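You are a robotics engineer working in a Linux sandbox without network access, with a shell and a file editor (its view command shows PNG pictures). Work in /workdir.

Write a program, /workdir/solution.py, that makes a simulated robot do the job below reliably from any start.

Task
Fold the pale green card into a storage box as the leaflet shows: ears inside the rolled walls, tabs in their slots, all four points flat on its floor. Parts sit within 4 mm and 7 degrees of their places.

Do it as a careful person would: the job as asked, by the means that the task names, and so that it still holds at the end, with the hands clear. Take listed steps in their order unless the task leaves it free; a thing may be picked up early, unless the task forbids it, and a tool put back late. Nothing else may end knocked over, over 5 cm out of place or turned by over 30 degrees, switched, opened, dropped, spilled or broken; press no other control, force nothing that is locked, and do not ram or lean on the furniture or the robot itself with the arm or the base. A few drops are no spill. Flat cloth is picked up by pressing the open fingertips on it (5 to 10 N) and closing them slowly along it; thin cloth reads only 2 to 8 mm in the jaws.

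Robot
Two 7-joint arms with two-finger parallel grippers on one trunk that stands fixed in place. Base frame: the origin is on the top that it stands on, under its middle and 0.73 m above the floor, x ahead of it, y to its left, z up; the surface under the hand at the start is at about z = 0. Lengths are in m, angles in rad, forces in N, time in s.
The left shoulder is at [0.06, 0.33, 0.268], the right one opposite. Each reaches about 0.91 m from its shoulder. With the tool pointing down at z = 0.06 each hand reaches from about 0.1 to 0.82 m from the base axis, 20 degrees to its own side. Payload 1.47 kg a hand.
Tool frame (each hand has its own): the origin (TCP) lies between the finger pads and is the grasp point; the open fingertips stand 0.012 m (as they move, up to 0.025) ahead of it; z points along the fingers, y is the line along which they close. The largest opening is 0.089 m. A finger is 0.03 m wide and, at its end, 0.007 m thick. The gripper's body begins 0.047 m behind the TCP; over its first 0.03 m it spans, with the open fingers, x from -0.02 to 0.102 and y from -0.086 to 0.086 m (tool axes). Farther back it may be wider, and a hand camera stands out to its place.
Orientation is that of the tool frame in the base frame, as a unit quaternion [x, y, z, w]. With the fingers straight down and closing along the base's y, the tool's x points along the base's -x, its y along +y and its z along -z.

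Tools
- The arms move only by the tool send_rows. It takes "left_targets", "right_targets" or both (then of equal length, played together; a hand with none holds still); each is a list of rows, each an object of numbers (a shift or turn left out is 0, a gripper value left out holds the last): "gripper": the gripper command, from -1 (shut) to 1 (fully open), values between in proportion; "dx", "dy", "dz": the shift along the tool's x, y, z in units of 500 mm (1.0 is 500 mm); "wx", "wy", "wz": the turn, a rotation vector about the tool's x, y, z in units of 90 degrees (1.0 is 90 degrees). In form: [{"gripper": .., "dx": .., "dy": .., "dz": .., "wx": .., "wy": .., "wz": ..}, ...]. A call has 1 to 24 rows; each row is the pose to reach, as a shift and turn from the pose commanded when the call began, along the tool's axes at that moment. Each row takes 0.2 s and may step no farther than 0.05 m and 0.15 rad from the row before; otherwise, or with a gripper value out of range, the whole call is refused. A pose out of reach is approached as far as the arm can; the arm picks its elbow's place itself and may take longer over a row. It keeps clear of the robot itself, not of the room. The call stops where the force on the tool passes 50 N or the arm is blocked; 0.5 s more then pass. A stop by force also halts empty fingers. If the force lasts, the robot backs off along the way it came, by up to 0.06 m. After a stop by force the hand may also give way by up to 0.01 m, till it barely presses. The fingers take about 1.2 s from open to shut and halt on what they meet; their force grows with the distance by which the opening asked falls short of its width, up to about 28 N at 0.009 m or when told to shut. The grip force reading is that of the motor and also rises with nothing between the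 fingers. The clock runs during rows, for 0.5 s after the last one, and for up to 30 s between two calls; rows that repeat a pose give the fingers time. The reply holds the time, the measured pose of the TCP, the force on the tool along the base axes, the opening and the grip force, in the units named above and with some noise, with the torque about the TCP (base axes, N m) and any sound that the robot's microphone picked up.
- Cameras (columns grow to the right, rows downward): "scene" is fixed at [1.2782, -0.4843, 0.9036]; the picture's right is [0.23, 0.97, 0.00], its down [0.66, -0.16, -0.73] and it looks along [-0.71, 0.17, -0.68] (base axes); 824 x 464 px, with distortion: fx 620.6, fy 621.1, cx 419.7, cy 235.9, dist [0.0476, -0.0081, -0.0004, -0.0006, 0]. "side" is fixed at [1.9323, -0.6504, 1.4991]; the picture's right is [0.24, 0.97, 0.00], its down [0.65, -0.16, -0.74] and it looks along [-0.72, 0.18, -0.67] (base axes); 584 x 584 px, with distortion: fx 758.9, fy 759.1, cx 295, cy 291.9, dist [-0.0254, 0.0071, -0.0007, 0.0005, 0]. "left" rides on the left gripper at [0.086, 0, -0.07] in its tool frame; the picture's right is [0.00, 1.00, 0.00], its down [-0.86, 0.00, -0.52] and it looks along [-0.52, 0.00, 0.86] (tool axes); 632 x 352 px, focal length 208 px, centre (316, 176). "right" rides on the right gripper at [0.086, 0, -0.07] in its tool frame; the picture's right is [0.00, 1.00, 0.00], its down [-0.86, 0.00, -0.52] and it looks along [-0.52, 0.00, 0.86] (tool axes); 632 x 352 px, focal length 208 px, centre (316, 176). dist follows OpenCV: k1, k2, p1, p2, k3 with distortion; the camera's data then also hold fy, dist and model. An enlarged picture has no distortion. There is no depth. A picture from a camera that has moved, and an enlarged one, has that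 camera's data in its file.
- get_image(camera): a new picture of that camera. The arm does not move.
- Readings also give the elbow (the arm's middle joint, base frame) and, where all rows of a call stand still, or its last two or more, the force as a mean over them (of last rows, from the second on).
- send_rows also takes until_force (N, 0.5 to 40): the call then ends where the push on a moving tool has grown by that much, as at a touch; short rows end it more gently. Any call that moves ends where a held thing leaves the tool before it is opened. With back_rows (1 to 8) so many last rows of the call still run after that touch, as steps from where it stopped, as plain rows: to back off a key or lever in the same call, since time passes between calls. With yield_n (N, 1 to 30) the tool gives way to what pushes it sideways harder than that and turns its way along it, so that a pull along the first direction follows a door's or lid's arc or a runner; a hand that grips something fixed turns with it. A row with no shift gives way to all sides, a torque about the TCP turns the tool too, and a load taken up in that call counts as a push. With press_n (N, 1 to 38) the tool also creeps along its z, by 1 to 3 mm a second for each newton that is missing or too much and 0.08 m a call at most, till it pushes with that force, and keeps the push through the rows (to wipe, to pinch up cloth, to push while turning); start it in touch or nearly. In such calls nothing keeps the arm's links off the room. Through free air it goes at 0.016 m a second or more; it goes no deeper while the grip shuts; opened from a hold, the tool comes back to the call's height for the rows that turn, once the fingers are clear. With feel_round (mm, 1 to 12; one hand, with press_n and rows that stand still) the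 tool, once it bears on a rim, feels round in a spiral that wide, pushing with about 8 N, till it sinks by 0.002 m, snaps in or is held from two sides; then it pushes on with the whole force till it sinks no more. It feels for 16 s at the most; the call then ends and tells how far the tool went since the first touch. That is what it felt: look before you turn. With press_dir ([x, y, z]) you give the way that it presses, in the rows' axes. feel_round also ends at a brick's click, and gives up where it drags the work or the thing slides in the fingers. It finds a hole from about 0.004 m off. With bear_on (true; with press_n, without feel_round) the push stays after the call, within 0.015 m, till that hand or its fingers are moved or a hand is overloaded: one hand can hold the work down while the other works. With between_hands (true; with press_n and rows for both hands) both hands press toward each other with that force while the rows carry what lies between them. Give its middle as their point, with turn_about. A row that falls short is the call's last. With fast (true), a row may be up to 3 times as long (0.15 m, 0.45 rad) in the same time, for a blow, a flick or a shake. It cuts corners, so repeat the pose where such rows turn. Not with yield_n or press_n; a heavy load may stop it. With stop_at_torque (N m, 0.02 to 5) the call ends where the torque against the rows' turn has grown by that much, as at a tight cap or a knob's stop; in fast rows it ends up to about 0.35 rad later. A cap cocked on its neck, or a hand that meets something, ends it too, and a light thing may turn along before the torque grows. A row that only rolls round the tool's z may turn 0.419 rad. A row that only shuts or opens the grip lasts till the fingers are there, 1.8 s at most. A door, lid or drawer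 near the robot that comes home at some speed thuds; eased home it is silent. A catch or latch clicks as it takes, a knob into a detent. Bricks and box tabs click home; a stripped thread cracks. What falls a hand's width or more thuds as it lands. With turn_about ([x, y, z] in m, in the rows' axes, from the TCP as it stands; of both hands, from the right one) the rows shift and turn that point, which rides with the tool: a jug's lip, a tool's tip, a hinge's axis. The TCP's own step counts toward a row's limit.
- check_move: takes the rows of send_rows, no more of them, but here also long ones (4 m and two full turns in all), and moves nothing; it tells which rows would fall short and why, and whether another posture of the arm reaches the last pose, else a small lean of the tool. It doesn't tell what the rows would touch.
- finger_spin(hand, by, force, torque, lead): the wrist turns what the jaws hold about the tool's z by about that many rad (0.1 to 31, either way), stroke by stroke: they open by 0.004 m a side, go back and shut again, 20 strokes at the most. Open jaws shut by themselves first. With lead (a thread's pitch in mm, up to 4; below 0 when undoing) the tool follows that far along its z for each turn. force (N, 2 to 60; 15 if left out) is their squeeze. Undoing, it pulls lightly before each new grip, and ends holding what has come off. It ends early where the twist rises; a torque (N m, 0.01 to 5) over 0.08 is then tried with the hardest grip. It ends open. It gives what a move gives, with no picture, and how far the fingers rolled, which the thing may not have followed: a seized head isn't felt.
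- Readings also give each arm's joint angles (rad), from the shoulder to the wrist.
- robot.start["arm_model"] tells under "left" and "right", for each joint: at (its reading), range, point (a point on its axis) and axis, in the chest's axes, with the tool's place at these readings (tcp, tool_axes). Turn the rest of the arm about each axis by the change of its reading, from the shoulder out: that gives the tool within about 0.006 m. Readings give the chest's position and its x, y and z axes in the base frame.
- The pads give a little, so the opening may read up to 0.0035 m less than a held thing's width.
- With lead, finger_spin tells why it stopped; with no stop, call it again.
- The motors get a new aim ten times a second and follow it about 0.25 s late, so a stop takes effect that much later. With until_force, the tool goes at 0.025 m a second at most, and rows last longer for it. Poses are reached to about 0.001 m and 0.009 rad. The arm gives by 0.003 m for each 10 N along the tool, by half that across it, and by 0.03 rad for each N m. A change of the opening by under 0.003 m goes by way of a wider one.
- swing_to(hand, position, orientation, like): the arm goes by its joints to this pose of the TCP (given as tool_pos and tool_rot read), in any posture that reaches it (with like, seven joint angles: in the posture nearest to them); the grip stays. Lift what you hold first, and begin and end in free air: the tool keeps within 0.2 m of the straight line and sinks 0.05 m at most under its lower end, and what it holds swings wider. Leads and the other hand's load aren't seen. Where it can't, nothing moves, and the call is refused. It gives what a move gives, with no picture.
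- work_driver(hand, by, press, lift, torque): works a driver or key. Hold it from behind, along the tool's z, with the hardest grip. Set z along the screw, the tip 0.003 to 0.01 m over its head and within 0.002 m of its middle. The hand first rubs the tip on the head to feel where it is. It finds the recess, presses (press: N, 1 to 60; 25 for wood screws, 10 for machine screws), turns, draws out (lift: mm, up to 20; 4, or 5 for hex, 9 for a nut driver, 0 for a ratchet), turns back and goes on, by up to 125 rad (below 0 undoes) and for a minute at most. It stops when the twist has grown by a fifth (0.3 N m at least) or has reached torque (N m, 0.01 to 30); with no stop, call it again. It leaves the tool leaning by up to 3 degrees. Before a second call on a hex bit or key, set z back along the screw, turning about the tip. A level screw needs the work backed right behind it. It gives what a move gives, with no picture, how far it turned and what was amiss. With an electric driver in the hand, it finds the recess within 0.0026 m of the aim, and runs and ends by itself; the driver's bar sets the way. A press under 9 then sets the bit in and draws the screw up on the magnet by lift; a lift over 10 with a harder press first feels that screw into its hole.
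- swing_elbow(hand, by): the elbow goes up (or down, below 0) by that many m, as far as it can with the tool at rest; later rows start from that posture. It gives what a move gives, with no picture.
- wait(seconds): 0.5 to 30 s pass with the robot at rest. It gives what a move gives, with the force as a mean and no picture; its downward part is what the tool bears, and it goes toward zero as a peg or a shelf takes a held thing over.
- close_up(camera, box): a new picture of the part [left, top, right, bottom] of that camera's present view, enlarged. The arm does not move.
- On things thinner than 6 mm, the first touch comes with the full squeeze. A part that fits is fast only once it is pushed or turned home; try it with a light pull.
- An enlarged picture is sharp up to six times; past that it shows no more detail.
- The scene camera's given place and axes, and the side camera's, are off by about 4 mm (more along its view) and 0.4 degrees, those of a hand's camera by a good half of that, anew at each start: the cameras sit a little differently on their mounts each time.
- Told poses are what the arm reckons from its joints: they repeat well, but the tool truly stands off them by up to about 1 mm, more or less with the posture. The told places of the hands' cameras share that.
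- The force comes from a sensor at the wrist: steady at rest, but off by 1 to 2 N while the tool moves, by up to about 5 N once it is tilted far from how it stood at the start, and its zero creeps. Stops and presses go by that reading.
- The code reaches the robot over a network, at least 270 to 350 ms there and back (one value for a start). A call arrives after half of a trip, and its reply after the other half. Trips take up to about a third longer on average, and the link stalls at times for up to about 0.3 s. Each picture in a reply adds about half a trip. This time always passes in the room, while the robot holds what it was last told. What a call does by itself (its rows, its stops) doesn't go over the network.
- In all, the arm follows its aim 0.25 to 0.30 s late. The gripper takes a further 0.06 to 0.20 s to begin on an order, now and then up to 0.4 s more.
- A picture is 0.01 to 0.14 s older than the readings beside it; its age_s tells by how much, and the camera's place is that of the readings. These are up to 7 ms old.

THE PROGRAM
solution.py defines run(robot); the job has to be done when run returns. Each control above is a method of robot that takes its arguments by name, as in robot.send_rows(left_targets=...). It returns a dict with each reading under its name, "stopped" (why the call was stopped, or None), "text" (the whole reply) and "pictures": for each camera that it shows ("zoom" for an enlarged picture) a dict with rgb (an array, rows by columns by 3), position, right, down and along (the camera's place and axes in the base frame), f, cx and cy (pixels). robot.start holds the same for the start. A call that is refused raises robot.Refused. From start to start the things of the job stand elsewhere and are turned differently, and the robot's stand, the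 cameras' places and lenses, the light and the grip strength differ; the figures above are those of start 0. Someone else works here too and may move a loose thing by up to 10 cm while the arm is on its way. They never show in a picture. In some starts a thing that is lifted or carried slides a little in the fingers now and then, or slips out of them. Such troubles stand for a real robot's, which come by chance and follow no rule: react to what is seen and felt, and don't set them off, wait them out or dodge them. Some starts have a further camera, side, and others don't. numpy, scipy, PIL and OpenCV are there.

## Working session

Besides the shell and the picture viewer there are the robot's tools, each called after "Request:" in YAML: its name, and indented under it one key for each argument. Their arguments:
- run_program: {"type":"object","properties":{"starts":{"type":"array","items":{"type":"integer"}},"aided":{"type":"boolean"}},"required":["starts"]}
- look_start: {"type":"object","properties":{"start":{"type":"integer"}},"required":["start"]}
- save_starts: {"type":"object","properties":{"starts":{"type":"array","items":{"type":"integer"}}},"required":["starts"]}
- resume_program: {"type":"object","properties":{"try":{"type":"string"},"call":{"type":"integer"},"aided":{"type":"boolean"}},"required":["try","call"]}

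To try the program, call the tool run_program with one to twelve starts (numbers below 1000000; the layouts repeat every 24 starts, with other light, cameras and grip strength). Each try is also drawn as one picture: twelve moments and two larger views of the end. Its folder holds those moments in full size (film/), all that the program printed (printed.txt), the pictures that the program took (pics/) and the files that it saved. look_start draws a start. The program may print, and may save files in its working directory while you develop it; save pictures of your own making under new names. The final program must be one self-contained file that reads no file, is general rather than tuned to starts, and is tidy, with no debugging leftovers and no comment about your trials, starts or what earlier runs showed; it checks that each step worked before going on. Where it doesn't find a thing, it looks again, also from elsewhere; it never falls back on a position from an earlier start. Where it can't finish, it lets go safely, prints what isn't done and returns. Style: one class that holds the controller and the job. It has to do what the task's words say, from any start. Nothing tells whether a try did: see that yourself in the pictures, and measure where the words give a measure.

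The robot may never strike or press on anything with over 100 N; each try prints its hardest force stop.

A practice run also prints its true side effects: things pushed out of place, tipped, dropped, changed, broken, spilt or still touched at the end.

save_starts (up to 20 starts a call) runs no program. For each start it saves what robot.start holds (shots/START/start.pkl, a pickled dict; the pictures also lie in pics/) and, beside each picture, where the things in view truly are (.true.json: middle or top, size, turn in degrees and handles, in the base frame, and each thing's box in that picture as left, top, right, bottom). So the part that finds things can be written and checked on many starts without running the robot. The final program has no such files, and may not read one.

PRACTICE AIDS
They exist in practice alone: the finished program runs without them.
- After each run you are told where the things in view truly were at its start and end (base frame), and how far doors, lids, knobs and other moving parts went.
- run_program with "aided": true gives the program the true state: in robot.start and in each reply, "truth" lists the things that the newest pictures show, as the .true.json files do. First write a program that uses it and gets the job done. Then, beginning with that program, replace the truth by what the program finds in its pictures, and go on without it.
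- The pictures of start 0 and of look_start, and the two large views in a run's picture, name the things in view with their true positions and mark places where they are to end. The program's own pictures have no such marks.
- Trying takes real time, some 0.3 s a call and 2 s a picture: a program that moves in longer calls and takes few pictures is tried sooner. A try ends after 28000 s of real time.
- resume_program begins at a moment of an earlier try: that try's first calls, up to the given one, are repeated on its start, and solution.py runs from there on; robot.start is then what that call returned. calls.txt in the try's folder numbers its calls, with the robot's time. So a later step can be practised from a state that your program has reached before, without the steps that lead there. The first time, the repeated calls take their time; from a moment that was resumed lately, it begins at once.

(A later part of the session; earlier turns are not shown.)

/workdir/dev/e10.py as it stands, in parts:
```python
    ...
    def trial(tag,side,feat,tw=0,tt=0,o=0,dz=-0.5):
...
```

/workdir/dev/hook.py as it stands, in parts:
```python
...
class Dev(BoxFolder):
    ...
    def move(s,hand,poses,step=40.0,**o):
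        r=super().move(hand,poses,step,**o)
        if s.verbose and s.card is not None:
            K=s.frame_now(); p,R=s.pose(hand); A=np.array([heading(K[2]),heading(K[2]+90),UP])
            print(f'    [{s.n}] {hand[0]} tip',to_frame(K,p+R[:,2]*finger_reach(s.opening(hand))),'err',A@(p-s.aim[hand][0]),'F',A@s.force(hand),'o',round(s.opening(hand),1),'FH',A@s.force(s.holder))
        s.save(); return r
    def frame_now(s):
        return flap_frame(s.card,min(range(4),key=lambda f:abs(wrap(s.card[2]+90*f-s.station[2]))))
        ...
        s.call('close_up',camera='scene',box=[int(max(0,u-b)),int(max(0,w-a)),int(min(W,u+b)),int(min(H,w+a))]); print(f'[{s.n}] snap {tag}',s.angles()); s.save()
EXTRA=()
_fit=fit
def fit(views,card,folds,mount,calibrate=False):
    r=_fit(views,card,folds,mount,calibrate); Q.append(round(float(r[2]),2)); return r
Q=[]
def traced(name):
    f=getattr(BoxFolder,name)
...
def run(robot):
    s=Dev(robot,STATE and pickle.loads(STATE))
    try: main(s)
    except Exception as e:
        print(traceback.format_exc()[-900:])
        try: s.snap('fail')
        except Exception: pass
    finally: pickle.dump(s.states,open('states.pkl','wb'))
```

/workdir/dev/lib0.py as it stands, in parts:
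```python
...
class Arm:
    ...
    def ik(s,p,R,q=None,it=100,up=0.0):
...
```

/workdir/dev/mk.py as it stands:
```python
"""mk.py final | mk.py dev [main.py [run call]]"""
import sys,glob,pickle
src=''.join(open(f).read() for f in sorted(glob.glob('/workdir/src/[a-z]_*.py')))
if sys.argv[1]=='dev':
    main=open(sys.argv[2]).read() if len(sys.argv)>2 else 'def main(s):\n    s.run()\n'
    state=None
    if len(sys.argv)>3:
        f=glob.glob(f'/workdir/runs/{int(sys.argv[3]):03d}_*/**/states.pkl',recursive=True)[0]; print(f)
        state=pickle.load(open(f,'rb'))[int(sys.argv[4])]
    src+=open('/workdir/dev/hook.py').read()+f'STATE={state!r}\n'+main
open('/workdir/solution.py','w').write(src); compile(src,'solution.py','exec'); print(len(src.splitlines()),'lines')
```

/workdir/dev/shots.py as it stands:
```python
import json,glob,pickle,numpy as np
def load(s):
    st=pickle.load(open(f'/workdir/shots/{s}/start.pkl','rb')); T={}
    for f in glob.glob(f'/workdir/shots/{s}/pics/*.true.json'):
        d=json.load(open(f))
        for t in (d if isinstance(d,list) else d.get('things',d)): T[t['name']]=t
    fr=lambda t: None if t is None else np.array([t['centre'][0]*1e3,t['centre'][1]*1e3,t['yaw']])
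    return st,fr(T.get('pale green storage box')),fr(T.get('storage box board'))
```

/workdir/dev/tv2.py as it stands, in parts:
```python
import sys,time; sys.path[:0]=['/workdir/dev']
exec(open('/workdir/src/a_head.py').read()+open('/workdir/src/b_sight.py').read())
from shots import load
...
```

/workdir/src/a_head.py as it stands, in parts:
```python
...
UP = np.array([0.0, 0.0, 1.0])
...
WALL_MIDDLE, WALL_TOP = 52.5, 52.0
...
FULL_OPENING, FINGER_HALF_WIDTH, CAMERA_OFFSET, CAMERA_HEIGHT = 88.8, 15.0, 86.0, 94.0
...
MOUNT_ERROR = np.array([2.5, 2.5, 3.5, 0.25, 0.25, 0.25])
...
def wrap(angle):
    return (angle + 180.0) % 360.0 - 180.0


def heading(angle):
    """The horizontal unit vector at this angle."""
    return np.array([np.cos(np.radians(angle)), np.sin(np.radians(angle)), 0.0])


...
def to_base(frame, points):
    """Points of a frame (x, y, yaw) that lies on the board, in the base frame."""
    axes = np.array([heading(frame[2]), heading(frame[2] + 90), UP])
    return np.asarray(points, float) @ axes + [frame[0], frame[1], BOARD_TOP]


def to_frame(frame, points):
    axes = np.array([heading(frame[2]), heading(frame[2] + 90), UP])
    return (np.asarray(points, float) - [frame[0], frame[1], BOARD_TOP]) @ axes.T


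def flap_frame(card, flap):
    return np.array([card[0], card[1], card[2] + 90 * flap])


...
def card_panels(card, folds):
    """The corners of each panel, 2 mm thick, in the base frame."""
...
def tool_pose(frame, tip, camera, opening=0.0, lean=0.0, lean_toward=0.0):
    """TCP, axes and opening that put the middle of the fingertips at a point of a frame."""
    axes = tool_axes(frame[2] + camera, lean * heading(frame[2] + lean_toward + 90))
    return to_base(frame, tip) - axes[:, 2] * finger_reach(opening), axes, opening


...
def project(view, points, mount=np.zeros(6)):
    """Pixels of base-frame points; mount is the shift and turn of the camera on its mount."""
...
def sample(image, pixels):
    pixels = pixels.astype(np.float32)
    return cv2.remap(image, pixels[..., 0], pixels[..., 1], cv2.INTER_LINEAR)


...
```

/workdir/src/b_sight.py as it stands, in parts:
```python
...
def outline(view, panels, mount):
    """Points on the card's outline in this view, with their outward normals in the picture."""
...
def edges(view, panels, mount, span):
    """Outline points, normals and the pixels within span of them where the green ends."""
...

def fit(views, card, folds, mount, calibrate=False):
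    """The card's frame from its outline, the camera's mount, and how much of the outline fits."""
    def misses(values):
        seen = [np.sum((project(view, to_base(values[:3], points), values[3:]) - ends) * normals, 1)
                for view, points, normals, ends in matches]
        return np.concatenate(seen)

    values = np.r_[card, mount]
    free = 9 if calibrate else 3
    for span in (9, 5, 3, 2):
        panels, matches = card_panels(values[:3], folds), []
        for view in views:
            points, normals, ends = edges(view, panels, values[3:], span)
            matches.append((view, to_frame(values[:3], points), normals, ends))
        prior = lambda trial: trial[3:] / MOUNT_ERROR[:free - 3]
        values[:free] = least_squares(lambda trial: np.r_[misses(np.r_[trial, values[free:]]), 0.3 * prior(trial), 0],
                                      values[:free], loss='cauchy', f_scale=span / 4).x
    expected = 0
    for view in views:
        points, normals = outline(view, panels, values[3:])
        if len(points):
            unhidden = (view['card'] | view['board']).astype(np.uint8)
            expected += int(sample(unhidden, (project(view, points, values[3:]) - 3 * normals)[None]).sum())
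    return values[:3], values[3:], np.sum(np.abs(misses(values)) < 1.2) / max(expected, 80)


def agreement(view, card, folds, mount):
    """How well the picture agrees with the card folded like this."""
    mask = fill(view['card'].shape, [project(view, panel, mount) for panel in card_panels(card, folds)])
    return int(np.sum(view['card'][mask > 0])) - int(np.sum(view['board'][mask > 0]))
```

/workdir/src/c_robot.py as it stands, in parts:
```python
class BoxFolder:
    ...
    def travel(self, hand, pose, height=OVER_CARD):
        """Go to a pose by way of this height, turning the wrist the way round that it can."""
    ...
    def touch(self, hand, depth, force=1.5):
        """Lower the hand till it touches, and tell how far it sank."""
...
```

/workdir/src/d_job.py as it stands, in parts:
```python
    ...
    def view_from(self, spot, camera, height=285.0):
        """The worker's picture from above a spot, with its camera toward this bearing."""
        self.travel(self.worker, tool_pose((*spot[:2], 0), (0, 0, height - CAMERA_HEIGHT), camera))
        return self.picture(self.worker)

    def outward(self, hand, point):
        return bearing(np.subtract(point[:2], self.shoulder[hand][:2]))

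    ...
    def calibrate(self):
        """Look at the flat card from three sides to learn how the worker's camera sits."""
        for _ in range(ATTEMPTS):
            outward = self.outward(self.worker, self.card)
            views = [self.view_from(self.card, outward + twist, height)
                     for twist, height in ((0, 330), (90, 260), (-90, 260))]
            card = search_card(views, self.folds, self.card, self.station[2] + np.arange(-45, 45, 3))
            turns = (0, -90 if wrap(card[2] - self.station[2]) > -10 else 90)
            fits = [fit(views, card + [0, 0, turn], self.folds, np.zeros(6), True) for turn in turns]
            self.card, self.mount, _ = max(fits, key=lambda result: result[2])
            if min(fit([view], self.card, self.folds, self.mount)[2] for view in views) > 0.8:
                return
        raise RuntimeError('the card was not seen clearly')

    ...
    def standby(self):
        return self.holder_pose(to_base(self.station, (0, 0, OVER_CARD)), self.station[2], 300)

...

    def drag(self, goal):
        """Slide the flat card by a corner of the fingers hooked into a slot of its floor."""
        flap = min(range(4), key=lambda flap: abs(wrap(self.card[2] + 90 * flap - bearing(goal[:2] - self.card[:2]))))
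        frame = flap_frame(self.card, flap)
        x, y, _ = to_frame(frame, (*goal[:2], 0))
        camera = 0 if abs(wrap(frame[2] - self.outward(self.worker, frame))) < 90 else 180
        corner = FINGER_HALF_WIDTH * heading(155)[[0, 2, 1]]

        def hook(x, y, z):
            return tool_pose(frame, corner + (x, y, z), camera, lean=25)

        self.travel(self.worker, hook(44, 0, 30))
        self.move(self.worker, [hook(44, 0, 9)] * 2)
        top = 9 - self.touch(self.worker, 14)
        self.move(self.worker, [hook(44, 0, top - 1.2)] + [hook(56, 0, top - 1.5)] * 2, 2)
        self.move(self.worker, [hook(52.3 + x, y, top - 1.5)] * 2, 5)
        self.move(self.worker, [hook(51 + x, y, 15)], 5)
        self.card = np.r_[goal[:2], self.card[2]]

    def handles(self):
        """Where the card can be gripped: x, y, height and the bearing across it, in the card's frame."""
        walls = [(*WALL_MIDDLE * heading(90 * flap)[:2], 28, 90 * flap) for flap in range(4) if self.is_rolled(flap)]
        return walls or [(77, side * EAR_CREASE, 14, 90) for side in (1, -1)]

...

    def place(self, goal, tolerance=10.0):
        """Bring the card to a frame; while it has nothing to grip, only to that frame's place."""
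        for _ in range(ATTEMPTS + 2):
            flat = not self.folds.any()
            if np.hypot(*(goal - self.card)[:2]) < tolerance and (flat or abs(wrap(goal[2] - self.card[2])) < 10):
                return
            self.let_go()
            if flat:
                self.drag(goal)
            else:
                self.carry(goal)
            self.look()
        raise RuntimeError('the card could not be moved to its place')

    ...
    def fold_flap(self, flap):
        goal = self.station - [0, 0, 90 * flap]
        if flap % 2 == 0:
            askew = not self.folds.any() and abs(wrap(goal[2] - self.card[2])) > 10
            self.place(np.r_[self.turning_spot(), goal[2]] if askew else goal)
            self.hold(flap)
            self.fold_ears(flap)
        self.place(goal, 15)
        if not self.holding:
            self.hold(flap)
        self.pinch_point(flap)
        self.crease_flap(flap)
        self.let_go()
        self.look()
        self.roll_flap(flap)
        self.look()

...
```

Request:
run_program:
  starts: [1]
  aided: true

```text
start 1: the program ran to its end; ended at 189 s after 96 calls; force stops 0; side effects: storage is still touched; picture: runs/046_start1/film.png
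truly, at the start (base frame, m): pale green storage box middle [0.385, 0.436, 0.01], turned -91.0 degrees; pale green storage box left wall middle [0.386, 0.516, 0.01], turned to -0.0 degrees (shut 90.0, open 0.0); pale green storage box left rim middle [0.386, 0.543, 0.01], turned to -0.0 degrees (shut 90.0, open 0.0); pale green storage box left near ear middle [0.458, 0.514, 0.01], turned to -0.0 degrees (shut 90.0, open 0.0); pale green storage box left inner wall middle [0.387, 0.569, 0.01], turned to -0.0 degrees (shut 90.0, open 0.0); pale green storage box back wall middle [0.465, 0.435, 0.01], turned to -0.0 degrees (shut 90.0, open 0.0); pale green storage box left far ear middle [0.314, 0.516, 0.01], turned to -0.0 degrees (shut 90.0, open 0.0); pale green storage box back rim middle [0.492, 0.434, 0.01], turned to -0.0 degrees (shut 90.0, open 0.0); pale green storage box left point middle [0.387, 0.61, 0.01], turned to -0.0 degrees (shut -90.0, open 0.0); pale green storage box front wall middle [0.305, 0.437, 0.01], turned to -0.0 degrees (shut 90.0, open 0.0); pale green storage box back inner wall middle [0.519, 0.434, 0.01], turned to -0.0 degrees (shut 90.0, open 0.0); storage box board middle [0.442, 0.377, 0.005], turned -136.0 degrees; pale green storage box front rim middle [0.277, 0.437, 0.01], turned to -0.0 degrees (shut 90.0, open 0.0); pale green storage box right wall middle [0.384, 0.356, 0.01], turned to -0.0 degrees (shut 90.0, open 0.0); pale green storage box right far ear middle [0.456, 0.355, 0.01], turned to -0.0 degrees (shut 90.0, open 0.0); pale green storage box front inner wall middle [0.251, 0.438, 0.01], turned to -0.0 degrees (shut 90.0, open 0.0)
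truly, at the end (base frame, m): pale green storage box middle [0.351, 0.419, 0.01], turned -89.0 degrees; pale green storage box right wall middle [0.352, 0.339, 0.01], turned to 0.1 degrees (shut 90.0, open 0.0); pale green storage box left near ear middle [0.421, 0.5, 0.01], turned to 0.0 degrees (shut 90.0, open 0.0); pale green storage box back rim middle [0.458, 0.421, 0.01], turned to 0.0 degrees (shut 90.0, open 0.0); pale green storage box back inner wall middle [0.484, 0.421, 0.01], turned to 0.0 degrees (shut 90.0, open 0.0); pale green storage box right rim middle [0.352, 0.312, 0.01], turned to -0.0 degrees (shut 90.0, open 0.0); pale green storage box back wall middle [0.431, 0.421, 0.01], turned to 0.0 degrees (shut 90.0, open 0.0); pale green storage box right near ear middle [0.28, 0.339, 0.01], turned to 0.1 degrees (shut 90.0, open 0.0); pale green storage box back point middle [0.524, 0.422, 0.01], turned to 0.0 degrees (shut -90.0, open 0.0); pale green storage box front wall middle [0.27, 0.418, 0.01], turned to 0.0 degrees (shut 90.0, open 0.0); pale green storage box right far ear middle [0.424, 0.341, 0.01], turned to 0.0 degrees (shut 90.0, open 0.0); pale green storage box right inner wall middle [0.353, 0.286, 0.01], turned to 0.0 degrees (shut 90.0, open 0.0); storage box board middle [0.442, 0.377, 0.005], turned -136.0 degrees; pale green storage box front rim middle [0.243, 0.418, 0.01], turned to 0.0 degrees (shut 90.0, open 0.0); pale green storage box left wall middle [0.349, 0.499, 0.01], turned to 0.0 degrees (shut 90.0, open 0.0); pale green storage box left rim middle [0.349, 0.527, 0.01], turned to -0.0 degrees (shut 90.0, open 0.0)
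truly, parts that move: pale green storage box left wall turns from 90 (shut) to 0 (open) degrees: -0 at the start, -0.1 to -0 on the way, 0 at the end; pale green storage box left rim turns from 90 (shut) to 0 (open) degrees: -0 at the start, -0 to -0 on the way, -0 at the end; pale green storage box left near ear turns from 90 (shut) to 0 (open) degrees: -0 at the start, -0 to -0 on the way, 0 at the end; pale green storage box left inner wall turns from 90 (shut) to 0 (open) degrees: -0 at the start, -0 to -0 on the way, 0 at the end; pale green storage box back wall turns from 90 (shut) to 0 (open) degrees: -0 at the start, -0 to -0 on the way, 0 at the end; pale green storage box left far ear turns from 90 (shut) to 0 (open) degrees: -0 at the start, -0 to 0.1 on the way, 0.1 at the end; pale green storage box back rim turns from 90 (shut) to 0 (open) degrees: -0 at the start, -0 to -0 on the way, 0 at the end; pale green storage box left point turns from -90 (shut) to 0 (open) degrees: -0 at the start, -0 to -0 on the way, -0 at the end
[8] > calibrate []
[18 t46] calibrate q[1.04, 0.53, 0.98, 0.98, 0.98] mount [-13.    0.8  -3.8   0.    4.7  -7.6] card [  -1.2  -86.9 -143.6] err [ 0.2  0.5 -8.8] 
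[18] > fold_flap [0]
[18] > drag [array([351.3, 419.1, 449. ])]
[29 t70] look q[0.97] card [   1.2  -82.5 -143.6] err [ 2.5 -4.6 -8.9] 
[29] > drag [array([351.3, 419.1, 449. ])]
[40 t90] look q[0.97] card [   2.7  -84.  -143.8] err [ 2.4 -4.4 -8.8] 
[40] > drag [array([351.3, 419.1, 449. ])]
[51 t110] look q[0.97] card [   6.6  -88.2 -143.6] err [ 2.5 -3.3 -8.9] 
[51] > drag [array([351.3, 419.1, 449. ])]
[62 t129] look q[0.95] card [  25.7 -104.1 -141.2] err [ 1.9  0.2 -8.9] 
[62] > drag [array([351.3, 419.1, 449. ])]
[73 t152] look q[0.96] card [  34.6  -98.9 -142. ] err [ 0.2  0.7 -8.9] 
[73] > hold [0]
[81 t167] look q[0.94] card [  34.5  -99.1 -142. ] err [ 0.1  1.  -8.9] 
    FH [ 1.7  1.4 10.9] q [ 1.2  1.  -0.1  1.5 -0.5 -0.2  2.1]
[81] > fold_ears [0]
[81] > fold_ear [0, -1, 147]
[94] !! catch_edge: the edge of the card was not felt
[94] !! fold_ear: the edge of the card was not felt
[94] !! fold_ears: the edge of the card was not felt
[94] !! fold_flap: the edge of the card was not felt
~^^^^^^
  File "solution.py", line 837, in g
    try: r=f(s,*a,**k)
           ~^^^^^^^^^^
  File "solution.py", line 741, in fold_flap
    self.fold_ears(flap)
    ~~~~~~~~~~~~~~^^^^^^
  File "solution.py", line 837, in g
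    try: r=f(s,*a,**k)
           ~^^^^^^^^^^
  File "solution.py", line 651, in fold_ears
    self.fold_ear(flap, side, angles[side])
    ~~~~~~~~~~~~~^^^^^^^^^^^^^^^^^^^^^^^^^^
  File "solution.py", line 837, in g
    try: r=f(s,*a,**k)
           ~^^^^^^^^^^
  File "solution.py", line 633, in fold_ear
    edge, board = self.catch_edge(finger, EAR_CREASE + EAR_LENGTH)
                  ~~~~~~~~~~~~~~~^^^^^^^^^^^^^^^^^^^^^^^^^^^^^^^^^
  File "solution.py", line 837, in g
    try: r=f(s,*a,**k)
           ~^^^^^^^^^^
  File "solution.py", line 614, in catch_edge
    raise RuntimeError('the edge of the card was not felt')
RuntimeError: the edge of the card was not felt

[96] snap fail
```

```bash
cd /workdir && python - <<'EOF'
s=open('/workdir/src/b_sight.py').read()
a=s.index("def fit(views"); b=s.index("def agreement")
s=s[:a]+'''def fit(views, card, folds, mount, calibrate=False):
    """The card's frame from its outline, the camera's mount, and the share of the outline that fits."""
    def misses(trial):
        frame, trial_mount = trial[:3], trial[3:] if calibrate else mount
        return np.concatenate([np.sum((project(view, to_base(frame, points), trial_mount) - ends) * normals, 1)
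                               for view, points, normals, ends in matches])

    def errors(trial):
        return np.r_[weights * misses(trial), 1.5 * trial[3:] / MOUNT_ERROR if calibrate else 0]

    values = np.r_[card, mount] if calibrate else card
    for span in (9, 6, 4, 3, 2, 2):
        panels, matches = card_panels(card, folds), []
        for view in views:
            points, normals, ends = edges(view, panels, mount, span)
            matches.append((view, to_frame(card, points), normals, ends))
        for _ in range(2):
            weights = 1 / np.hypot(1, 4 * misses(values) / span)
            values = least_squares(errors, values).x
        card, mount = values[:3], values[3:] if calibrate else mount
    expected = 0
    for view in views:
        points, normals = outline(view, panels, mount)
        if len(points):
            unhidden = (view['card'] | view['board']).astype(np.uint8)
            expected += int(sample(unhidden, (project(view, points, mount) - 3 * normals)[None]).sum())
    return card, mount, np.sum(np.abs(misses(values)) < 1.2) / max(expected, 80)


'''+s[b:]
open('/workdir/src/b_sight.py','w').write(s)
s=open('/workdir/src/d_job.py').read()
s=s.replace("""            views = [self.view_from(self.card, outward + twist, height)
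                     for twist, height in ((0, 330), (90, 260), (-90, 260))]
""","""            views = [self.view_from(to_base((*self.card[:2], self.board[2]), (*offset, 0)), outward + twist, height)
                     for offset, twist, height in (((-30, -60), 0, 320), ((70, -40), 90, 260), ((0, 20), -90, 260))]
""")
open('/workdir/src/d_job.py','w').write(s)
EOF
python dev/mk.py dev; ls runs/046_start1 runs/046_start1/pics | head -30
```

```text
859 lines
runs/046_start1:
calls.txt
film
film.png
pics
printed.txt
solution.py
states.pkl

runs/046_start1/pics:
000_left.json
000_left.png
000_right.json
000_right.png
000_scene.json
000_scene.png
000_side.json
000_side.png
015_left.json
015_left.png
019_left.json
019_left.png
024_left.json
024_left.png
038_left.json
038_left.png
053_left.json
053_left.png
067_left.json
067_left.png
```

Request:
run_program:
  starts: [1]
  aided: true

```text
start 1: the program ran to its end; ended at 76 s after 32 calls; force stops 0; side effects: none; picture: runs/047_start1/film.png
truly, at the start (base frame, m): pale green storage box middle [0.385, 0.436, 0.01], turned -91.0 degrees; pale green storage box left wall middle [0.386, 0.516, 0.01], turned to -0.0 degrees (shut 90.0, open 0.0); pale green storage box left rim middle [0.386, 0.543, 0.01], turned to -0.0 degrees (shut 90.0, open 0.0); pale green storage box left near ear middle [0.458, 0.514, 0.01], turned to -0.0 degrees (shut 90.0, open 0.0); pale green storage box left inner wall middle [0.387, 0.569, 0.01], turned to -0.0 degrees (shut 90.0, open 0.0); pale green storage box back wall middle [0.465, 0.435, 0.01], turned to -0.0 degrees (shut 90.0, open 0.0); pale green storage box left far ear middle [0.314, 0.516, 0.01], turned to -0.0 degrees (shut 90.0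, open 0.0); pale green storage box back rim middle [0.492, 0.434, 0.01], turned to -0.0 degrees (shut 90.0, open 0.0); pale green storage box left point middle [0.387, 0.61, 0.01], turned to -0.0 degrees (shut -90.0, open 0.0); pale green storage box front wall middle [0.305, 0.437, 0.01], turned to -0.0 degrees (shut 90.0, open 0.0); pale green storage box back inner wall middle [0.519, 0.434, 0.01], turned to -0.0 degrees (shut 90.0, open 0.0); storage box board middle [0.442, 0.377, 0.005], turned -136.0 degrees; pale green storage box front rim middle [0.277, 0.437, 0.01], turned to -0.0 degrees (shut 90.0, open 0.0); pale green storage box right wall middle [0.384, 0.356, 0.01], turned to -0.0 degrees (shut 90.0, open 0.0); pale green storage box right far ear middle [0.456, 0.355, 0.01], turned to -0.0 degrees (shut 90.0, open 0.0); pale green storage box front inner wall middle [0.251, 0.438, 0.01], turned to -0.0 degrees (shut 90.0, open 0.0)
truly, at the end (base frame, m): pale green storage box middle [0.359, 0.432, 0.01], turned -91.0 degrees; pale green storage box right wall middle [0.358, 0.352, 0.01], turned to 0.0 degrees (shut 90.0, open 0.0); pale green storage box right rim middle [0.357, 0.325, 0.01], turned to 0.0 degrees (shut 90.0, open 0.0); pale green storage box front wall middle [0.279, 0.434, 0.01], turned to 0.0 degrees (shut 90.0, open 0.0); pale green storage box right near ear middle [0.286, 0.354, 0.01], turned to 0.0 degrees (shut 90.0, open 0.0); pale green storage box right far ear middle [0.43, 0.351, 0.01], turned to -0.0 degrees (shut 90.0, open 0.0); pale green storage box back wall middle [0.439, 0.431, 0.01], turned to -0.0 degrees (shut 90.0, open 0.0); storage box board middle [0.442, 0.377, 0.005], turned -136.0 degrees; pale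 green storage box right inner wall middle [0.357, 0.298, 0.01], turned to 0.0 degrees (shut 90.0, open 0.0); pale green storage box front rim middle [0.252, 0.434, 0.01], turned to 0.0 degrees (shut 90.0, open 0.0); pale green storage box left wall middle [0.361, 0.512, 0.01], turned to 0.0 degrees (shut 90.0, open 0.0); pale green storage box back rim middle [0.467, 0.43, 0.01], turned to 0.0 degrees (shut 90.0, open 0.0); pale green storage box left far ear middle [0.289, 0.513, 0.01], turned to 0.0 degrees (shut 90.0, open 0.0); pale green storage box left near ear middle [0.433, 0.51, 0.01], turned to 0.0 degrees (shut 90.0, open 0.0); pale green storage box front inner wall middle [0.225, 0.435, 0.01], turned to 0.0 degrees (shut 90.0, open 0.0); pale green storage box left rim middle [0.361, 0.54, 0.01], turned to 0.0 degrees (shut 90.0, open 0.0)
truly, parts that move: pale green storage box left wall turns from 90 (shut) to 0 (open) degrees: -0 at the start, -0 to -0 on the way, 0 at the end; pale green storage box left rim turns from 90 (shut) to 0 (open) degrees: -0 at the start, -0 to -0 on the way, 0 at the end; pale green storage box left near ear turns from 90 (shut) to 0 (open) degrees: -0 at the start, -0 to -0 on the way, 0 at the end; pale green storage box left inner wall turns from 90 (shut) to 0 (open) degrees: -0 at the start, -0 to -0 on the way, 0 at the end; pale green storage box back wall turns from 90 (shut) to 0 (open) degrees: -0 at the start, -0 to -0 on the way, -0 at the end; pale green storage box left far ear turns from 90 (shut) to 0 (open) degrees: -0 at the start, -0 to -0 on the way, 0 at the end; pale green storage box back rim turns from 90 (shut) to 0 (open) degrees: -0 at the start, -0 to -0 on the way, 0 at the end; pale green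 storage box left point turns from -90 (shut) to 0 (open) degrees: -0 at the start, -0 to -0 on the way, -0 at the end
[8] > calibrate []
[18 t47] calibrate q[0.98, 0.5, 0.95, 1.0, 0.99] mount [ 0.2  1.5 -7.   0.   0.1 -0.1] card [  -1.1  -86.9 -134.9] err [ 0.1  0.4 -0.1] 
[18] > fold_flap [0]
[18] > drag [array([351.3, 419.1, 449. ])]
[29 t71] look q[0.96] card [  19.9 -101.7 -135.2] err [ 0.5  0.2 -0.1] 
[29] > drag [array([351.3, 419.1, 449. ])]
  <30> left hand out of reach, approached as far as the arm can: row 12 (row 12: the arm would meet the other arm; short by 0.005 m and 0.14 rad)
[30] !! drag: the left arm fell short of its aim (out of reach)
[30] !! fold_flap: the left arm fell short of its aim (out of reach)
 ~^^^^^^^^^^
  File "solution.py", line 742, in fold_flap
    self.place(np.r_[self.turning_spot(), goal[2]] if askew else goal)
    ~~~~~~~~~~^^^^^^^^^^^^^^^^^^^^^^^^^^^^^^^^^^^^^^^^^^^^^^^^^^^^^^^^
  File "solution.py", line 594, in place
    self.drag(goal)
    ~~~~~~~~~^^^^^^
  File "solution.py", line 840, in g
    try: r=f(s,*a,**k)
           ~^^^^^^^^^^
  File "solution.py", line 537, in drag
    self.travel(self.worker, hook(44, 0, 30))
    ~~~~~~~~~~~^^^^^^^^^^^^^^^^^^^^^^^^^^^^^^
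  File "solution.py", line 381, in travel
    self.move(hand, way + [pose] * 3, 45)
    ~~~~~~~~~^^^^^^^^^^^^^^^^^^^^^^^^^^^^
  File "solution.py", line 792, in move
    r=super().move(hand,poses,step,**o)
  File "solution.py", line 352, in move
    raise RuntimeError(f"the {hand} arm fell short of its aim ({stopped or 'out of reach'})")
RuntimeError: the left arm fell short of its aim (out of reach)

[32] snap fail
```

```bash
cd /workdir && python - <<'EOF'
s=open('/workdir/src/d_job.py').read()
a=s.index("    def drag(self"); b=s.index("    def handles")
s=s[:a]+'''    def drag(self, goal):
        """Slide the flat card along one of its axes, by a corner of the fingers hooked into a slot."""
        frames = [flap_frame(self.card, flap) for flap in range(4)]
        useful = [frame for frame in frames if to_frame(frame, (*goal[:2], 0))[0] > 7]
        frame = min(useful, key=lambda frame: heading(frame[2] - self.board[2])[1])
        distance = to_frame(frame, (*goal[:2], 0))[0]
        camera = 0 if abs(wrap(frame[2] - self.outward(self.worker, frame))) < 90 else 180
        corner = FINGER_HALF_WIDTH * heading(155)[[0, 2, 1]]

        def hook(x, z):
            return tool_pose(frame, corner + (x, 0, z), camera, lean=25)

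        self.travel(self.worker, hook(44, 30))
        self.move(self.worker, [hook(44, 9)] * 2)
        top = 9 - self.touch(self.worker, 14)
        self.move(self.worker, [hook(44, top - 1.2)] + [hook(56, top - 1.5)] * 2, 2)
        self.move(self.worker, [hook(WALL_MIDDLE + distance, top - 1.5)] * 2 + [hook(51 + distance, 15)], 5)
        self.card = self.card + distance * heading(frame[2])

'''+s[b:]
s=s.replace("self.station[2], 300)","self.station[2], 420)").replace("tolerance=10.0","tolerance=11.0").replace("self.place(goal, 15)","self.place(goal, 14)")
open('/workdir/src/d_job.py','w').write(s)
h=open('/workdir/dev/hook.py').read()
h=h.replace("print(traceback.format_exc()[-900:])","print(traceback.format_exc()[-500:] if not isinstance(e,RuntimeError) else 'GAVE UP')")
h=h.replace("if s.verbose and s.card is not None:","if s.holder and s.station is not None:").replace("            print(f'    [{s.n}] {hand[0]} tip'","            s.log(f'    [{s.n}] {hand[0]} tip'")
h=h.replace("    def frame_now(s):","    def log(s,*a):\n        if s.verbose: print(*a)\n        print(*a,file=LOG)\n    def frame_now(s):")
h=h.replace("EXTRA=()","EXTRA=()\nimport io,builtins\nLOG=io.StringIO()\ndef print(*a,**k):\n    builtins.print(*a,**k)\n    if 'file' not in k: builtins.print(*a,file=LOG)")
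h=h.replace("        if s.verbose: print(*a)","        if s.verbose: builtins.print(*a)")
h=h.replace("finally: pickle.dump(s.states,open('states.pkl','wb'))","finally: pickle.dump(s.states,open('states.pkl','wb')); open('log.txt','w').write(LOG.getvalue())")
open('/workdir/dev/hook.py','w').write(h)
EOF
python dev/mk.py dev
```

```text
867 lines
```

Request:
run_program:
  starts: [1]
  aided: true

```text
start 1: the program ran to its end; ended at 78 s after 31 calls; force stops 0; side effects: none; picture: runs/048_start1/film.png
truly, at the start (base frame, m): pale green storage box middle [0.385, 0.436, 0.01], turned -91.0 degrees; pale green storage box left wall middle [0.386, 0.516, 0.01], turned to -0.0 degrees (shut 90.0, open 0.0); pale green storage box left rim middle [0.386, 0.543, 0.01], turned to -0.0 degrees (shut 90.0, open 0.0); pale green storage box left near ear middle [0.458, 0.514, 0.01], turned to -0.0 degrees (shut 90.0, open 0.0); pale green storage box left inner wall middle [0.387, 0.569, 0.01], turned to -0.0 degrees (shut 90.0, open 0.0); pale green storage box back wall middle [0.465, 0.435, 0.01], turned to -0.0 degrees (shut 90.0, open 0.0); pale green storage box left far ear middle [0.314, 0.516, 0.01], turned to -0.0 degrees (shut 90.0, open 0.0); pale green storage box back rim middle [0.492, 0.434, 0.01], turned to -0.0 degrees (shut 90.0, open 0.0); pale green storage box left point middle [0.387, 0.61, 0.01], turned to -0.0 degrees (shut -90.0, open 0.0); pale green storage box front wall middle [0.305, 0.437, 0.01], turned to -0.0 degrees (shut 90.0, open 0.0); pale green storage box back inner wall middle [0.519, 0.434, 0.01], turned to -0.0 degrees (shut 90.0, open 0.0); storage box board middle [0.442, 0.377, 0.005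], turned -136.0 degrees; pale green storage box front rim middle [0.277, 0.437, 0.01], turned to -0.0 degrees (shut 90.0, open 0.0); pale green storage box right wall middle [0.384, 0.356, 0.01], turned to -0.0 degrees (shut 90.0, open 0.0); pale green storage box right far ear middle [0.456, 0.355, 0.01], turned to -0.0 degrees (shut 90.0, open 0.0); pale green storage box front inner wall middle [0.251, 0.438, 0.01], turned to -0.0 degrees (shut 90.0, open 0.0)
truly, at the end (base frame, m): pale green storage box middle [0.351, 0.436, 0.01], turned -90.0 degrees; pale green storage box right wall middle [0.351, 0.356, 0.01], turned to 0.0 degrees (shut 90.0, open 0.0); pale green storage box right rim middle [0.35, 0.329, 0.01], turned to 0.0 degrees (shut 90.0, open 0.0); pale green storage box right near ear middle [0.279, 0.357, 0.01], turned to 0.0 degrees (shut 90.0, open 0.0); pale green storage box front wall middle [0.271, 0.437, 0.01], turned to 0.0 degrees (shut 90.0, open 0.0); pale green storage box right far ear middle [0.423, 0.356, 0.01], turned to 0.0 degrees (shut 90.0, open 0.0); pale green storage box back wall middle [0.431, 0.436, 0.01], turned to -0.0 degrees (shut 90.0, open 0.0); pale green storage box right inner wall middle [0.35, 0.303, 0.01], turned to 0.0 degrees (shut 90.0, open 0.0); storage box board middle [0.442, 0.377, 0.005], turned -136.0 degrees; pale green storage box front rim middle [0.244, 0.437, 0.01], turned to -0.0 degrees (shut 90.0, open 0.0); pale green storage box back rim middle [0.459, 0.435, 0.01], turned to 0.0 degrees (shut 90.0, open 0.0); pale green storage box left wall middle [0.352, 0.516, 0.01], turned to 0.0 degrees (shut 90.0, open 0.0); pale green storage box left far ear middle [0.28, 0.516, 0.01], turned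 to 0.0 degrees (shut 90.0, open 0.0); pale green storage box left near ear middle [0.424, 0.515, 0.01], turned to 0.0 degrees (shut 90.0, open 0.0); pale green storage box front inner wall middle [0.217, 0.437, 0.01], turned to -0.0 degrees (shut 90.0, open 0.0); pale green storage box back inner wall middle [0.485, 0.435, 0.01], turned to -0.0 degrees (shut 90.0, open 0.0)
truly, parts that move: pale green storage box left wall turns from 90 (shut) to 0 (open) degrees: -0 at the start, -0 to -0 on the way, 0 at the end; pale green storage box left rim turns from 90 (shut) to 0 (open) degrees: -0 at the start, -0 to -0 on the way, 0 at the end; pale green storage box left near ear turns from 90 (shut) to 0 (open) degrees: -0 at the start, -0 to -0 on the way, 0 at the end; pale green storage box left inner wall turns from 90 (shut) to 0 (open) degrees: -0 at the start, -0 to -0 on the way, 0 at the end; pale green storage box back wall turns from 90 (shut) to 0 (open) degrees: -0 at the start, -0 to -0 on the way, -0 at the end; pale green storage box left far ear turns from 90 (shut) to 0 (open) degrees: -0 at the start, -0 to -0 on the way, 0 at the end; pale green storage box back rim turns from 90 (shut) to 0 (open) degrees: -0 at the start, -0 to -0 on the way, 0 at the end; pale green storage box left point turns from -90 (shut) to 0 (open) degrees: -0 at the start, -0 to -0 on the way, -0 at the end
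[8] > calibrate []
[18 t47] calibrate q[0.98, 0.51, 0.96, 0.99, 0.99] mount [ 0.2  1.5 -7.2 -0.   0.1 -0. ] card [  -1.1  -87.  -134.8] err [ 0.1  0.5 -0. ] 
[18] > fold_flap [0]
[18] > drag [array([351.3, 419.1, 449. ])]
[28 t72] look q[0.97] card [  22.9 -110.4 -134.5] err [ 0.3  0.2 -0.1] 
[28] > drag [array([351.3, 419.1, 449. ])]
  <29> left hand out of reach, approached as far as the arm can: row 16 (row 16: joint 6, 7 at its end (1 is at the shoulder); short by 0.006 m and 0.105 rad)
[29] !! drag: the left arm fell short of its aim (out of reach)
[29] !! fold_flap: the left arm fell short of its aim (out of reach)
GAVE UP
[31] snap fail
```

```bash
cd /workdir && cat > dev/q.py <<'EOF'
import sys,glob,pickle,numpy as np
np.set_printoptions(precision=2,suppress=True,linewidth=200)
S=pickle.load(open(glob.glob(f'/workdir/runs/{int(sys.argv[1]):03d}_*/states.pkl')[0],'rb'))
lo,hi=(int(sys.argv[2]),int(sys.argv[3])) if len(sys.argv)>2 else (0,9999)
for n in sorted(S):
    if lo<=n<=hi:
        s=pickle.loads(S[n]); r=s['readings']
        print(n,*[f"{h[0]} {np.array(r[h+'_joint angles'])} e{np.array(r[h+'_elbow'])}" for h in ('left','right')])
EOF
python dev/q.py 48; python - <<'EOF'
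import pickle
st=pickle.load(open('/workdir/shots/1/start.pkl','rb')); print(st['arm_model']['left']['range'])
EOF
```

```text
1 l [-0.85 -0.35  0.33  2.05  0.11  1.42  2.58] e[0.04 0.28 0.56] r [ 0.78  0.05  0.06  1.69 -0.    1.41 -2.3 ] e[ 0.1  -0.28  0.56]
2 l [-0.85 -0.35  0.33  2.05  0.11  1.43  2.58] e[0.04 0.28 0.56] r [ 0.78  0.05  0.06  1.66 -0.    1.43 -2.3 ] e[ 0.11 -0.28  0.56]
4 l [-0.85 -0.35  0.33  2.05  0.11  1.43  2.58] e[0.04 0.28 0.56] r [ 0.82 -0.7   0.68  2.93  1.52  0.17  0.47] e[-0.07 -0.42  0.52]
5 l [-0.85 -0.35  0.33  2.05  0.11  1.43  2.58] e[0.04 0.28 0.56] r [ 0.82 -0.71  0.68  2.93  1.52  0.18  0.47] e[-0.07 -0.42  0.52]
7 l [-0.32 -0.41  0.    2.52  0.    1.04  0.  ] e[-0.01  0.31  0.56] r [ 0.82 -0.71  0.68  2.93  1.52  0.18  0.47] e[-0.07 -0.42  0.52]
8 l [-0.32 -0.41  0.    2.52  0.    1.03  0.  ] e[-0.01  0.31  0.56] r [ 0.82 -0.71  0.68  2.93  1.52  0.18  0.47] e[-0.07 -0.42  0.52]
9 l [-0.38 -0.44 -0.11  2.37 -0.05  1.2  -0.15] e[-0.01  0.31  0.56] r [ 0.82 -0.71  0.68  2.93  1.52  0.18  0.47] e[-0.07 -0.42  0.52]
10 l [-0.38 -0.44 -0.11  2.37 -0.05  1.21 -0.15] e[-0.01  0.31  0.56] r [ 0.82 -0.71  0.68  2.93  1.52  0.18  0.47] e[-0.07 -0.42  0.52]
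12 l [-0.62 -0.76  0.26  2.74  0.19  1.16  1.38] e[-0.07  0.22  0.52] r [ 0.82 -0.71  0.68  2.93  1.52  0.18  0.47] e[-0.07 -0.42  0.52]
13 l [-0.62 -0.76  0.25  2.74  0.19  1.16  1.37] e[-0.07  0.22  0.52] r [ 0.82 -0.71  0.68  2.93  1.52  0.18  0.47] e[-0.07 -0.42  0.52]
16 l [ 0.05 -0.39 -0.29  2.49 -0.13  1.03 -1.41] e[-0.    0.35  0.56] r [ 0.82 -0.71  0.68  2.93  1.52  0.18  0.47] e[-0.07 -0.42  0.52]
17 l [ 0.05 -0.39 -0.3   2.5  -0.13  1.02 -1.41] e[-0.01  0.35  0.56] r [ 0.82 -0.71  0.68  2.93  1.52  0.18  0.47] e[-0.07 -0.42  0.52]
18 l [ 0.05 -0.39 -0.3   2.5  -0.13  1.02 -1.41] e[-0.01  0.35  0.56] r [ 0.82 -0.71  0.68  2.93  1.52  0.18  0.47] e[-0.07 -0.42  0.52]
19 l [ 0.1  -0.41 -0.58  3.14  0.21 -0.04 -0.72] e[-0.01  0.37  0.55] r [ 0.82 -0.71  0.68  2.93  1.52  0.18  0.47] e[-0.07 -0.42  0.52]
20 l [ 0.06 -0.41 -0.53  3.13  0.22 -0.03 -0.7 ] e[-0.01  0.36  0.56] r [ 0.82 -0.71  0.68  2.93  1.52  0.18  0.47] e[-0.07 -0.42  0.52]
21 l [ 0.42 -0.31 -0.9   3.13  0.21 -0.17 -0.73] e[0.02 0.39 0.56] r [ 0.82 -0.71  0.68  2.93  1.52  0.18  0.47] e[-0.07 -0.42  0.52]
22 l [ 0.61 -0.29 -1.11  3.12  0.18 -0.23 -0.72] e[0.04 0.4  0.56] r [ 0.82 -0.71  0.68  2.93  1.52  0.18  0.47] e[-0.07 -0.42  0.52]
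23 l [ 0.51 -0.31 -1.04  3.16  0.18 -0.23 -0.75] e[0.03 0.4  0.56] r [ 0.82 -0.71  0.68  2.93  1.52  0.18  0.47] e[-0.07 -0.42  0.52]
24 l [-0.55 -0.14 -0.53  3.02 -1.67 -0.31  0.61] e[0.05 0.35 0.56] r [ 0.82 -0.71  0.68  2.93  1.52  0.18  0.47] e[-0.07 -0.42  0.52]
25 l [-1.   -0.43  0.12  2.68 -2.52 -0.7   1.81] e[0.03 0.26 0.56] r [ 0.82 -0.71  0.68  2.93  1.52  0.18  0.47] e[-0.07 -0.42  0.52]
26 l [-1.76 -0.08  1.34  2.07 -3.05 -1.09  2.68] e[0.11 0.33 0.56] r [ 0.82 -0.71  0.68  2.93  1.52  0.18  0.47] e[-0.07 -0.42  0.52]
27 l [-1.75 -0.09  1.33  2.07 -3.04 -1.09  2.66] e[0.11 0.33 0.56] r [ 0.82 -0.71  0.68  2.93  1.52  0.18  0.47] e[-0.07 -0.42  0.52]
28 l [-1.75 -0.09  1.33  2.07 -3.04 -1.09  2.66] e[0.11 0.33 0.56] r [ 0.82 -0.71  0.68  2.93  1.52  0.18  0.47] e[-0.07 -0.42  0.52]
31 l [-2.1  -1.71  1.    2.43 -1.98 -1.66  3.06] e[0.25 0.1  0.26] r [ 0.82 -0.71  0.68  2.93  1.52  0.18  0.47] e[-0.07 -0.42  0.52]
[[-3.05433, 3.05433], [-2.02458, 2.05949], [-3.05433, 3.05433], [-0.05236, 3.15905], [-3.05433, 3.05433], [-1.65806, 3.10669], [-3.05433, 3.05433]]
```

```bash
cd /workdir && cat > dev/ikmap.py <<'EOF'
import sys; sys.path[:0]=['/workdir/dev','/workdir/src']
import lib0, numpy as np
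from a_head import *
from shots import load
np.set_printoptions(precision=2,suppress=True,linewidth=200)
st,C,B=load(1); arm=lib0.Arm('left',st); S=np.array([60,330,0.])
def q(r,z,lean,o=0):
    p,R,_=tool_pose((S[0]+r,S[1],180),(0,0,z),90,o,lean)
    q0=np.array([0,r/500-0.9,0,3.4-r/500,0,0.5,-1.57]); a,e=arm.ik(p/1e3,R,q0,it=300)
    return f'{a[3]:.2f}/{a[5]:5.2f}'+('!' if e>2e-3 else ' ')
for z in (2,52,170):
  print('z',z)
  for lean in (0,15,25,35,45,55):
    print(lean,*[f'{r}:'+q(r,z,lean) for r in (250,300,400,500,600,700,750,800,850,880)])
for s in range(24):
    st,C,B=load(s)
    if B is None: B=np.array([440.6,409,-136.])
    sh=sorted([np.array([60,330,0.]),np.array([60,-330,0.])],key=lambda a:np.hypot(*(a[:2]-C[:2])))
    c=to_frame(B,(*C[:2],0)); n,f=[to_frame(B,a) for a in sh]
    print(s,c[:2].round(),n[:2].round(),f[:2].round(),'curl',np.hypot(*(c+225*heading(225)-n)[:2]).round(),'hold',np.hypot(*(c+35*heading(45)-f)[:2]).round())
EOF
python dev/ikmap.py
```

```text
z 2
0 250:3.02/ 0.42  300:2.85/ 0.41  400:2.51/ 0.48  500:2.12/ 0.62  600:1.67/ 0.80  700:0.96/ 1.12  750:0.16/ 1.44! 800:0.60/ 1.21! 850:0.50/ 1.21! 880:0.44/ 1.17!
15 250:3.13/ 0.09! 300:3.08/-0.01  400:2.74/ 0.05  500:2.39/ 0.18  600:1.99/ 0.34  700:1.48/ 0.57  750:1.13/ 0.73  800:0.49/ 1.01! 850:0.50/ 0.97! 880:0.44/ 0.95!
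25 250:2.94/-0.13! 300:3.13/-0.39! 400:2.87/-0.29  500:2.52/-0.14  600:2.15/ 0.03  700:1.70/ 0.24  750:1.41/ 0.38  800:1.02/ 0.56  850:0.50/ 0.79! 880:0.44/ 0.78!
35 250:3.13/ 0.13! 300:3.13/-0.94! 400:2.94/-0.68  500:2.62/-0.48  600:2.26/-0.29  700:1.84/-0.07  750:1.59/ 0.05  800:1.28/ 0.20  850:0.78/ 0.44  880:0.44/ 0.59!
45 250:3.13/ 0.40! 300:3.13/-1.55! 400:2.95/-1.11  500:2.66/-0.83  600:2.32/-0.61  700:1.93/-0.38  750:1.70/-0.25  800:1.42/-0.11  850:1.04/ 0.08  880:0.60/ 0.28 
55 250:3.13/-1.63! 300:3.11/-1.63! 400:2.90/-1.50  500:2.64/-1.17  600:2.33/-0.91  700:1.95/-0.67  750:1.73/-0.54  800:1.47/-0.40  850:1.13/-0.22  880:0.80/-0.06 
z 52
0 250:2.99/ 0.69  300:2.82/ 0.63  400:2.48/ 0.64  500:2.11/ 0.74  600:1.65/ 0.91  700:0.92/ 1.21  750:0.18/ 1.51! 800:0.60/ 1.27! 850:0.50/ 1.27! 880:0.44/ 1.23!
15 250:3.13/ 0.51! 300:3.07/ 0.30  400:2.74/ 0.25  500:2.38/ 0.32  600:1.98/ 0.46  700:1.48/ 0.66  750:1.12/ 0.82  800:0.51/ 1.08! 850:0.50/ 1.04! 880:0.44/ 1.02!
25 250:3.13/ 1.31! 300:3.13/ 0.05! 400:2.88/-0.06  500:2.53/ 0.01  600:2.16/ 0.15  700:1.71/ 0.34  750:1.42/ 0.46  800:1.04/ 0.63  850:0.50/ 0.86! 880:0.44/ 0.85!
35 250:3.13/ 3.08! 300:3.13/ 1.10! 400:2.99/-0.43  500:2.65/-0.32  600:2.29/-0.17  700:1.87/ 0.02  750:1.62/ 0.13  800:1.31/ 0.27  850:0.85/ 0.49  880:0.52/ 0.63!
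45 250:3.13/ 0.01! 300:3.11/ 3.08! 400:3.04/-0.87  500:2.72/-0.68  600:2.37/-0.49  700:1.97/-0.29  750:1.74/-0.18  800:1.47/-0.05  850:1.11/ 0.12  880:0.76/ 0.29 
55 250:3.13/ 0.01! 300:3.13/-1.63! 400:3.02/-1.33  500:2.73/-1.04  600:2.40/-0.81  700:2.02/-0.59  750:1.80/-0.47  800:1.54/-0.34  850:1.22/-0.18  880:0.95/-0.05 
z 170
0 250:2.76/ 1.17  300:2.63/ 1.08  400:2.33/ 1.01  500:1.97/ 1.05  600:1.49/ 1.19  700:0.40/ 1.63  750:0.12/ 1.66! 800:0.61/ 1.41! 850:0.50/ 1.41! 880:0.44/ 1.36!
15 250:2.98/ 1.04  300:2.87/ 0.86  400:2.60/ 0.69  500:2.27/ 0.67  600:1.88/ 0.75  700:1.35/ 0.92  750:0.94/ 1.09  800:0.60/ 1.20! 850:0.50/ 1.19! 880:0.44/ 1.16!
25 250:3.13/ 1.00! 300:3.03/ 0.72  400:2.77/ 0.45  500:2.45/ 0.40  600:2.08/ 0.45  700:1.63/ 0.59  750:1.33/ 0.70  800:0.90/ 0.88  850:0.50/ 1.03! 880:0.44/ 1.01!
35 250:3.13/ 1.21! 300:3.13/ 0.63! 400:2.93/ 0.18  500:2.61/ 0.10  600:2.25/ 0.15  700:1.83/ 0.28  750:1.58/ 0.37  800:1.27/ 0.49  850:0.76/ 0.71  880:0.46/ 0.83!
45 250:3.13/ 1.27! 300:3.13/ 0.98! 400:3.06/-0.14  500:2.74/-0.22  600:2.38/-0.17  700:1.98/-0.04  750:1.75/ 0.05  800:1.48/ 0.16  850:1.13/ 0.31  880:0.79/ 0.46 
55 250:3.13/ 1.38! 300:3.13/ 0.97! 400:3.13/-0.56! 500:2.82/-0.59  600:2.47/-0.50  700:2.08/-0.35  750:1.86/-0.26  800:1.61/-0.15  850:1.30/-0.02  880:1.06/ 0.09 
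0 [  1. -83.] [323. 236.] [ 782. -239.] curl 678.0 hold 778.0
1 [  0. -82.] [ 307. -232.] [766. 243.] curl 467.0 hold 800.0
2 [  0. -82.] [310. 247.] [ 792. -203.] curl 677.0 hold 781.0
3 [  1. -83.] [321. 246.] [ 804. -204.] curl 684.0 hold 792.0
4 [  0. -82.] [ 338. -215.] [779. 275.] curl 497.0 hold 825.0
5 [  1. -83.] [322. 253.] [ 797. -205.] curl 690.0 hold 786.0
6 [  1. -83.] [335. 225.] [ 776. -266.] curl 679.0 hold 779.0
7 [  1. -82.] [336. 227.] [ 769. -271.] curl 680.0 hold 773.0
8 [  1. -83.] [339. 236.] [ 789. -247.] curl 690.0 hold 787.0
9 [ -1. -83.] [ 347. -250.] [837. 191.] curl 507.0 hold 850.0
10 [  0. -82.] [ 309. -230.] [767. 245.] curl 468.0 hold 802.0
11 [ -1. -83.] [307. 231.] [ 765. -244.] curl 664.0 hold 764.0
12 [  1. -83.] [328. 250.] [ 786. -225.] curl 691.0 hold 779.0
13 [  0. -82.] [ 330. -226.] [771. 265.] curl 489.0 hold 813.0
14 [ -1. -83.] [331. 249.] [ 781. -234.] curl 694.0 hold 778.0
15 [  1. -83.] [326. 243.] [ 784. -232.] curl 685.0 hold 779.0
16 [  61. -127.] [ 314. -256.] [796. 194.] curl 413.0 hold 770.0
17 [  1. -83.] [362. 273.] [ 837. -186.] curl 732.0 hold 822.0
18 [ -0. -82.] [340. 241.] [ 790. -241.] curl 694.0 hold 787.0
19 [ -1. -83.] [ 302. -217.] [777. 242.] curl 463.0 hold 811.0
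20 [ -0. -82.] [335. 220.] [ 768. -278.] curl 676.0 hold 776.0
21 [ -1. -83.] [334. 251.] [ 824. -190.] curl 698.0 hold 811.0
22 [  30. -122.] [339. 269.] [ 805. -197.] curl 722.0 hold 757.0
23 [  2. -85.] [ 329. -208.] [787. 267.] curl 487.0 hold 828.0
```

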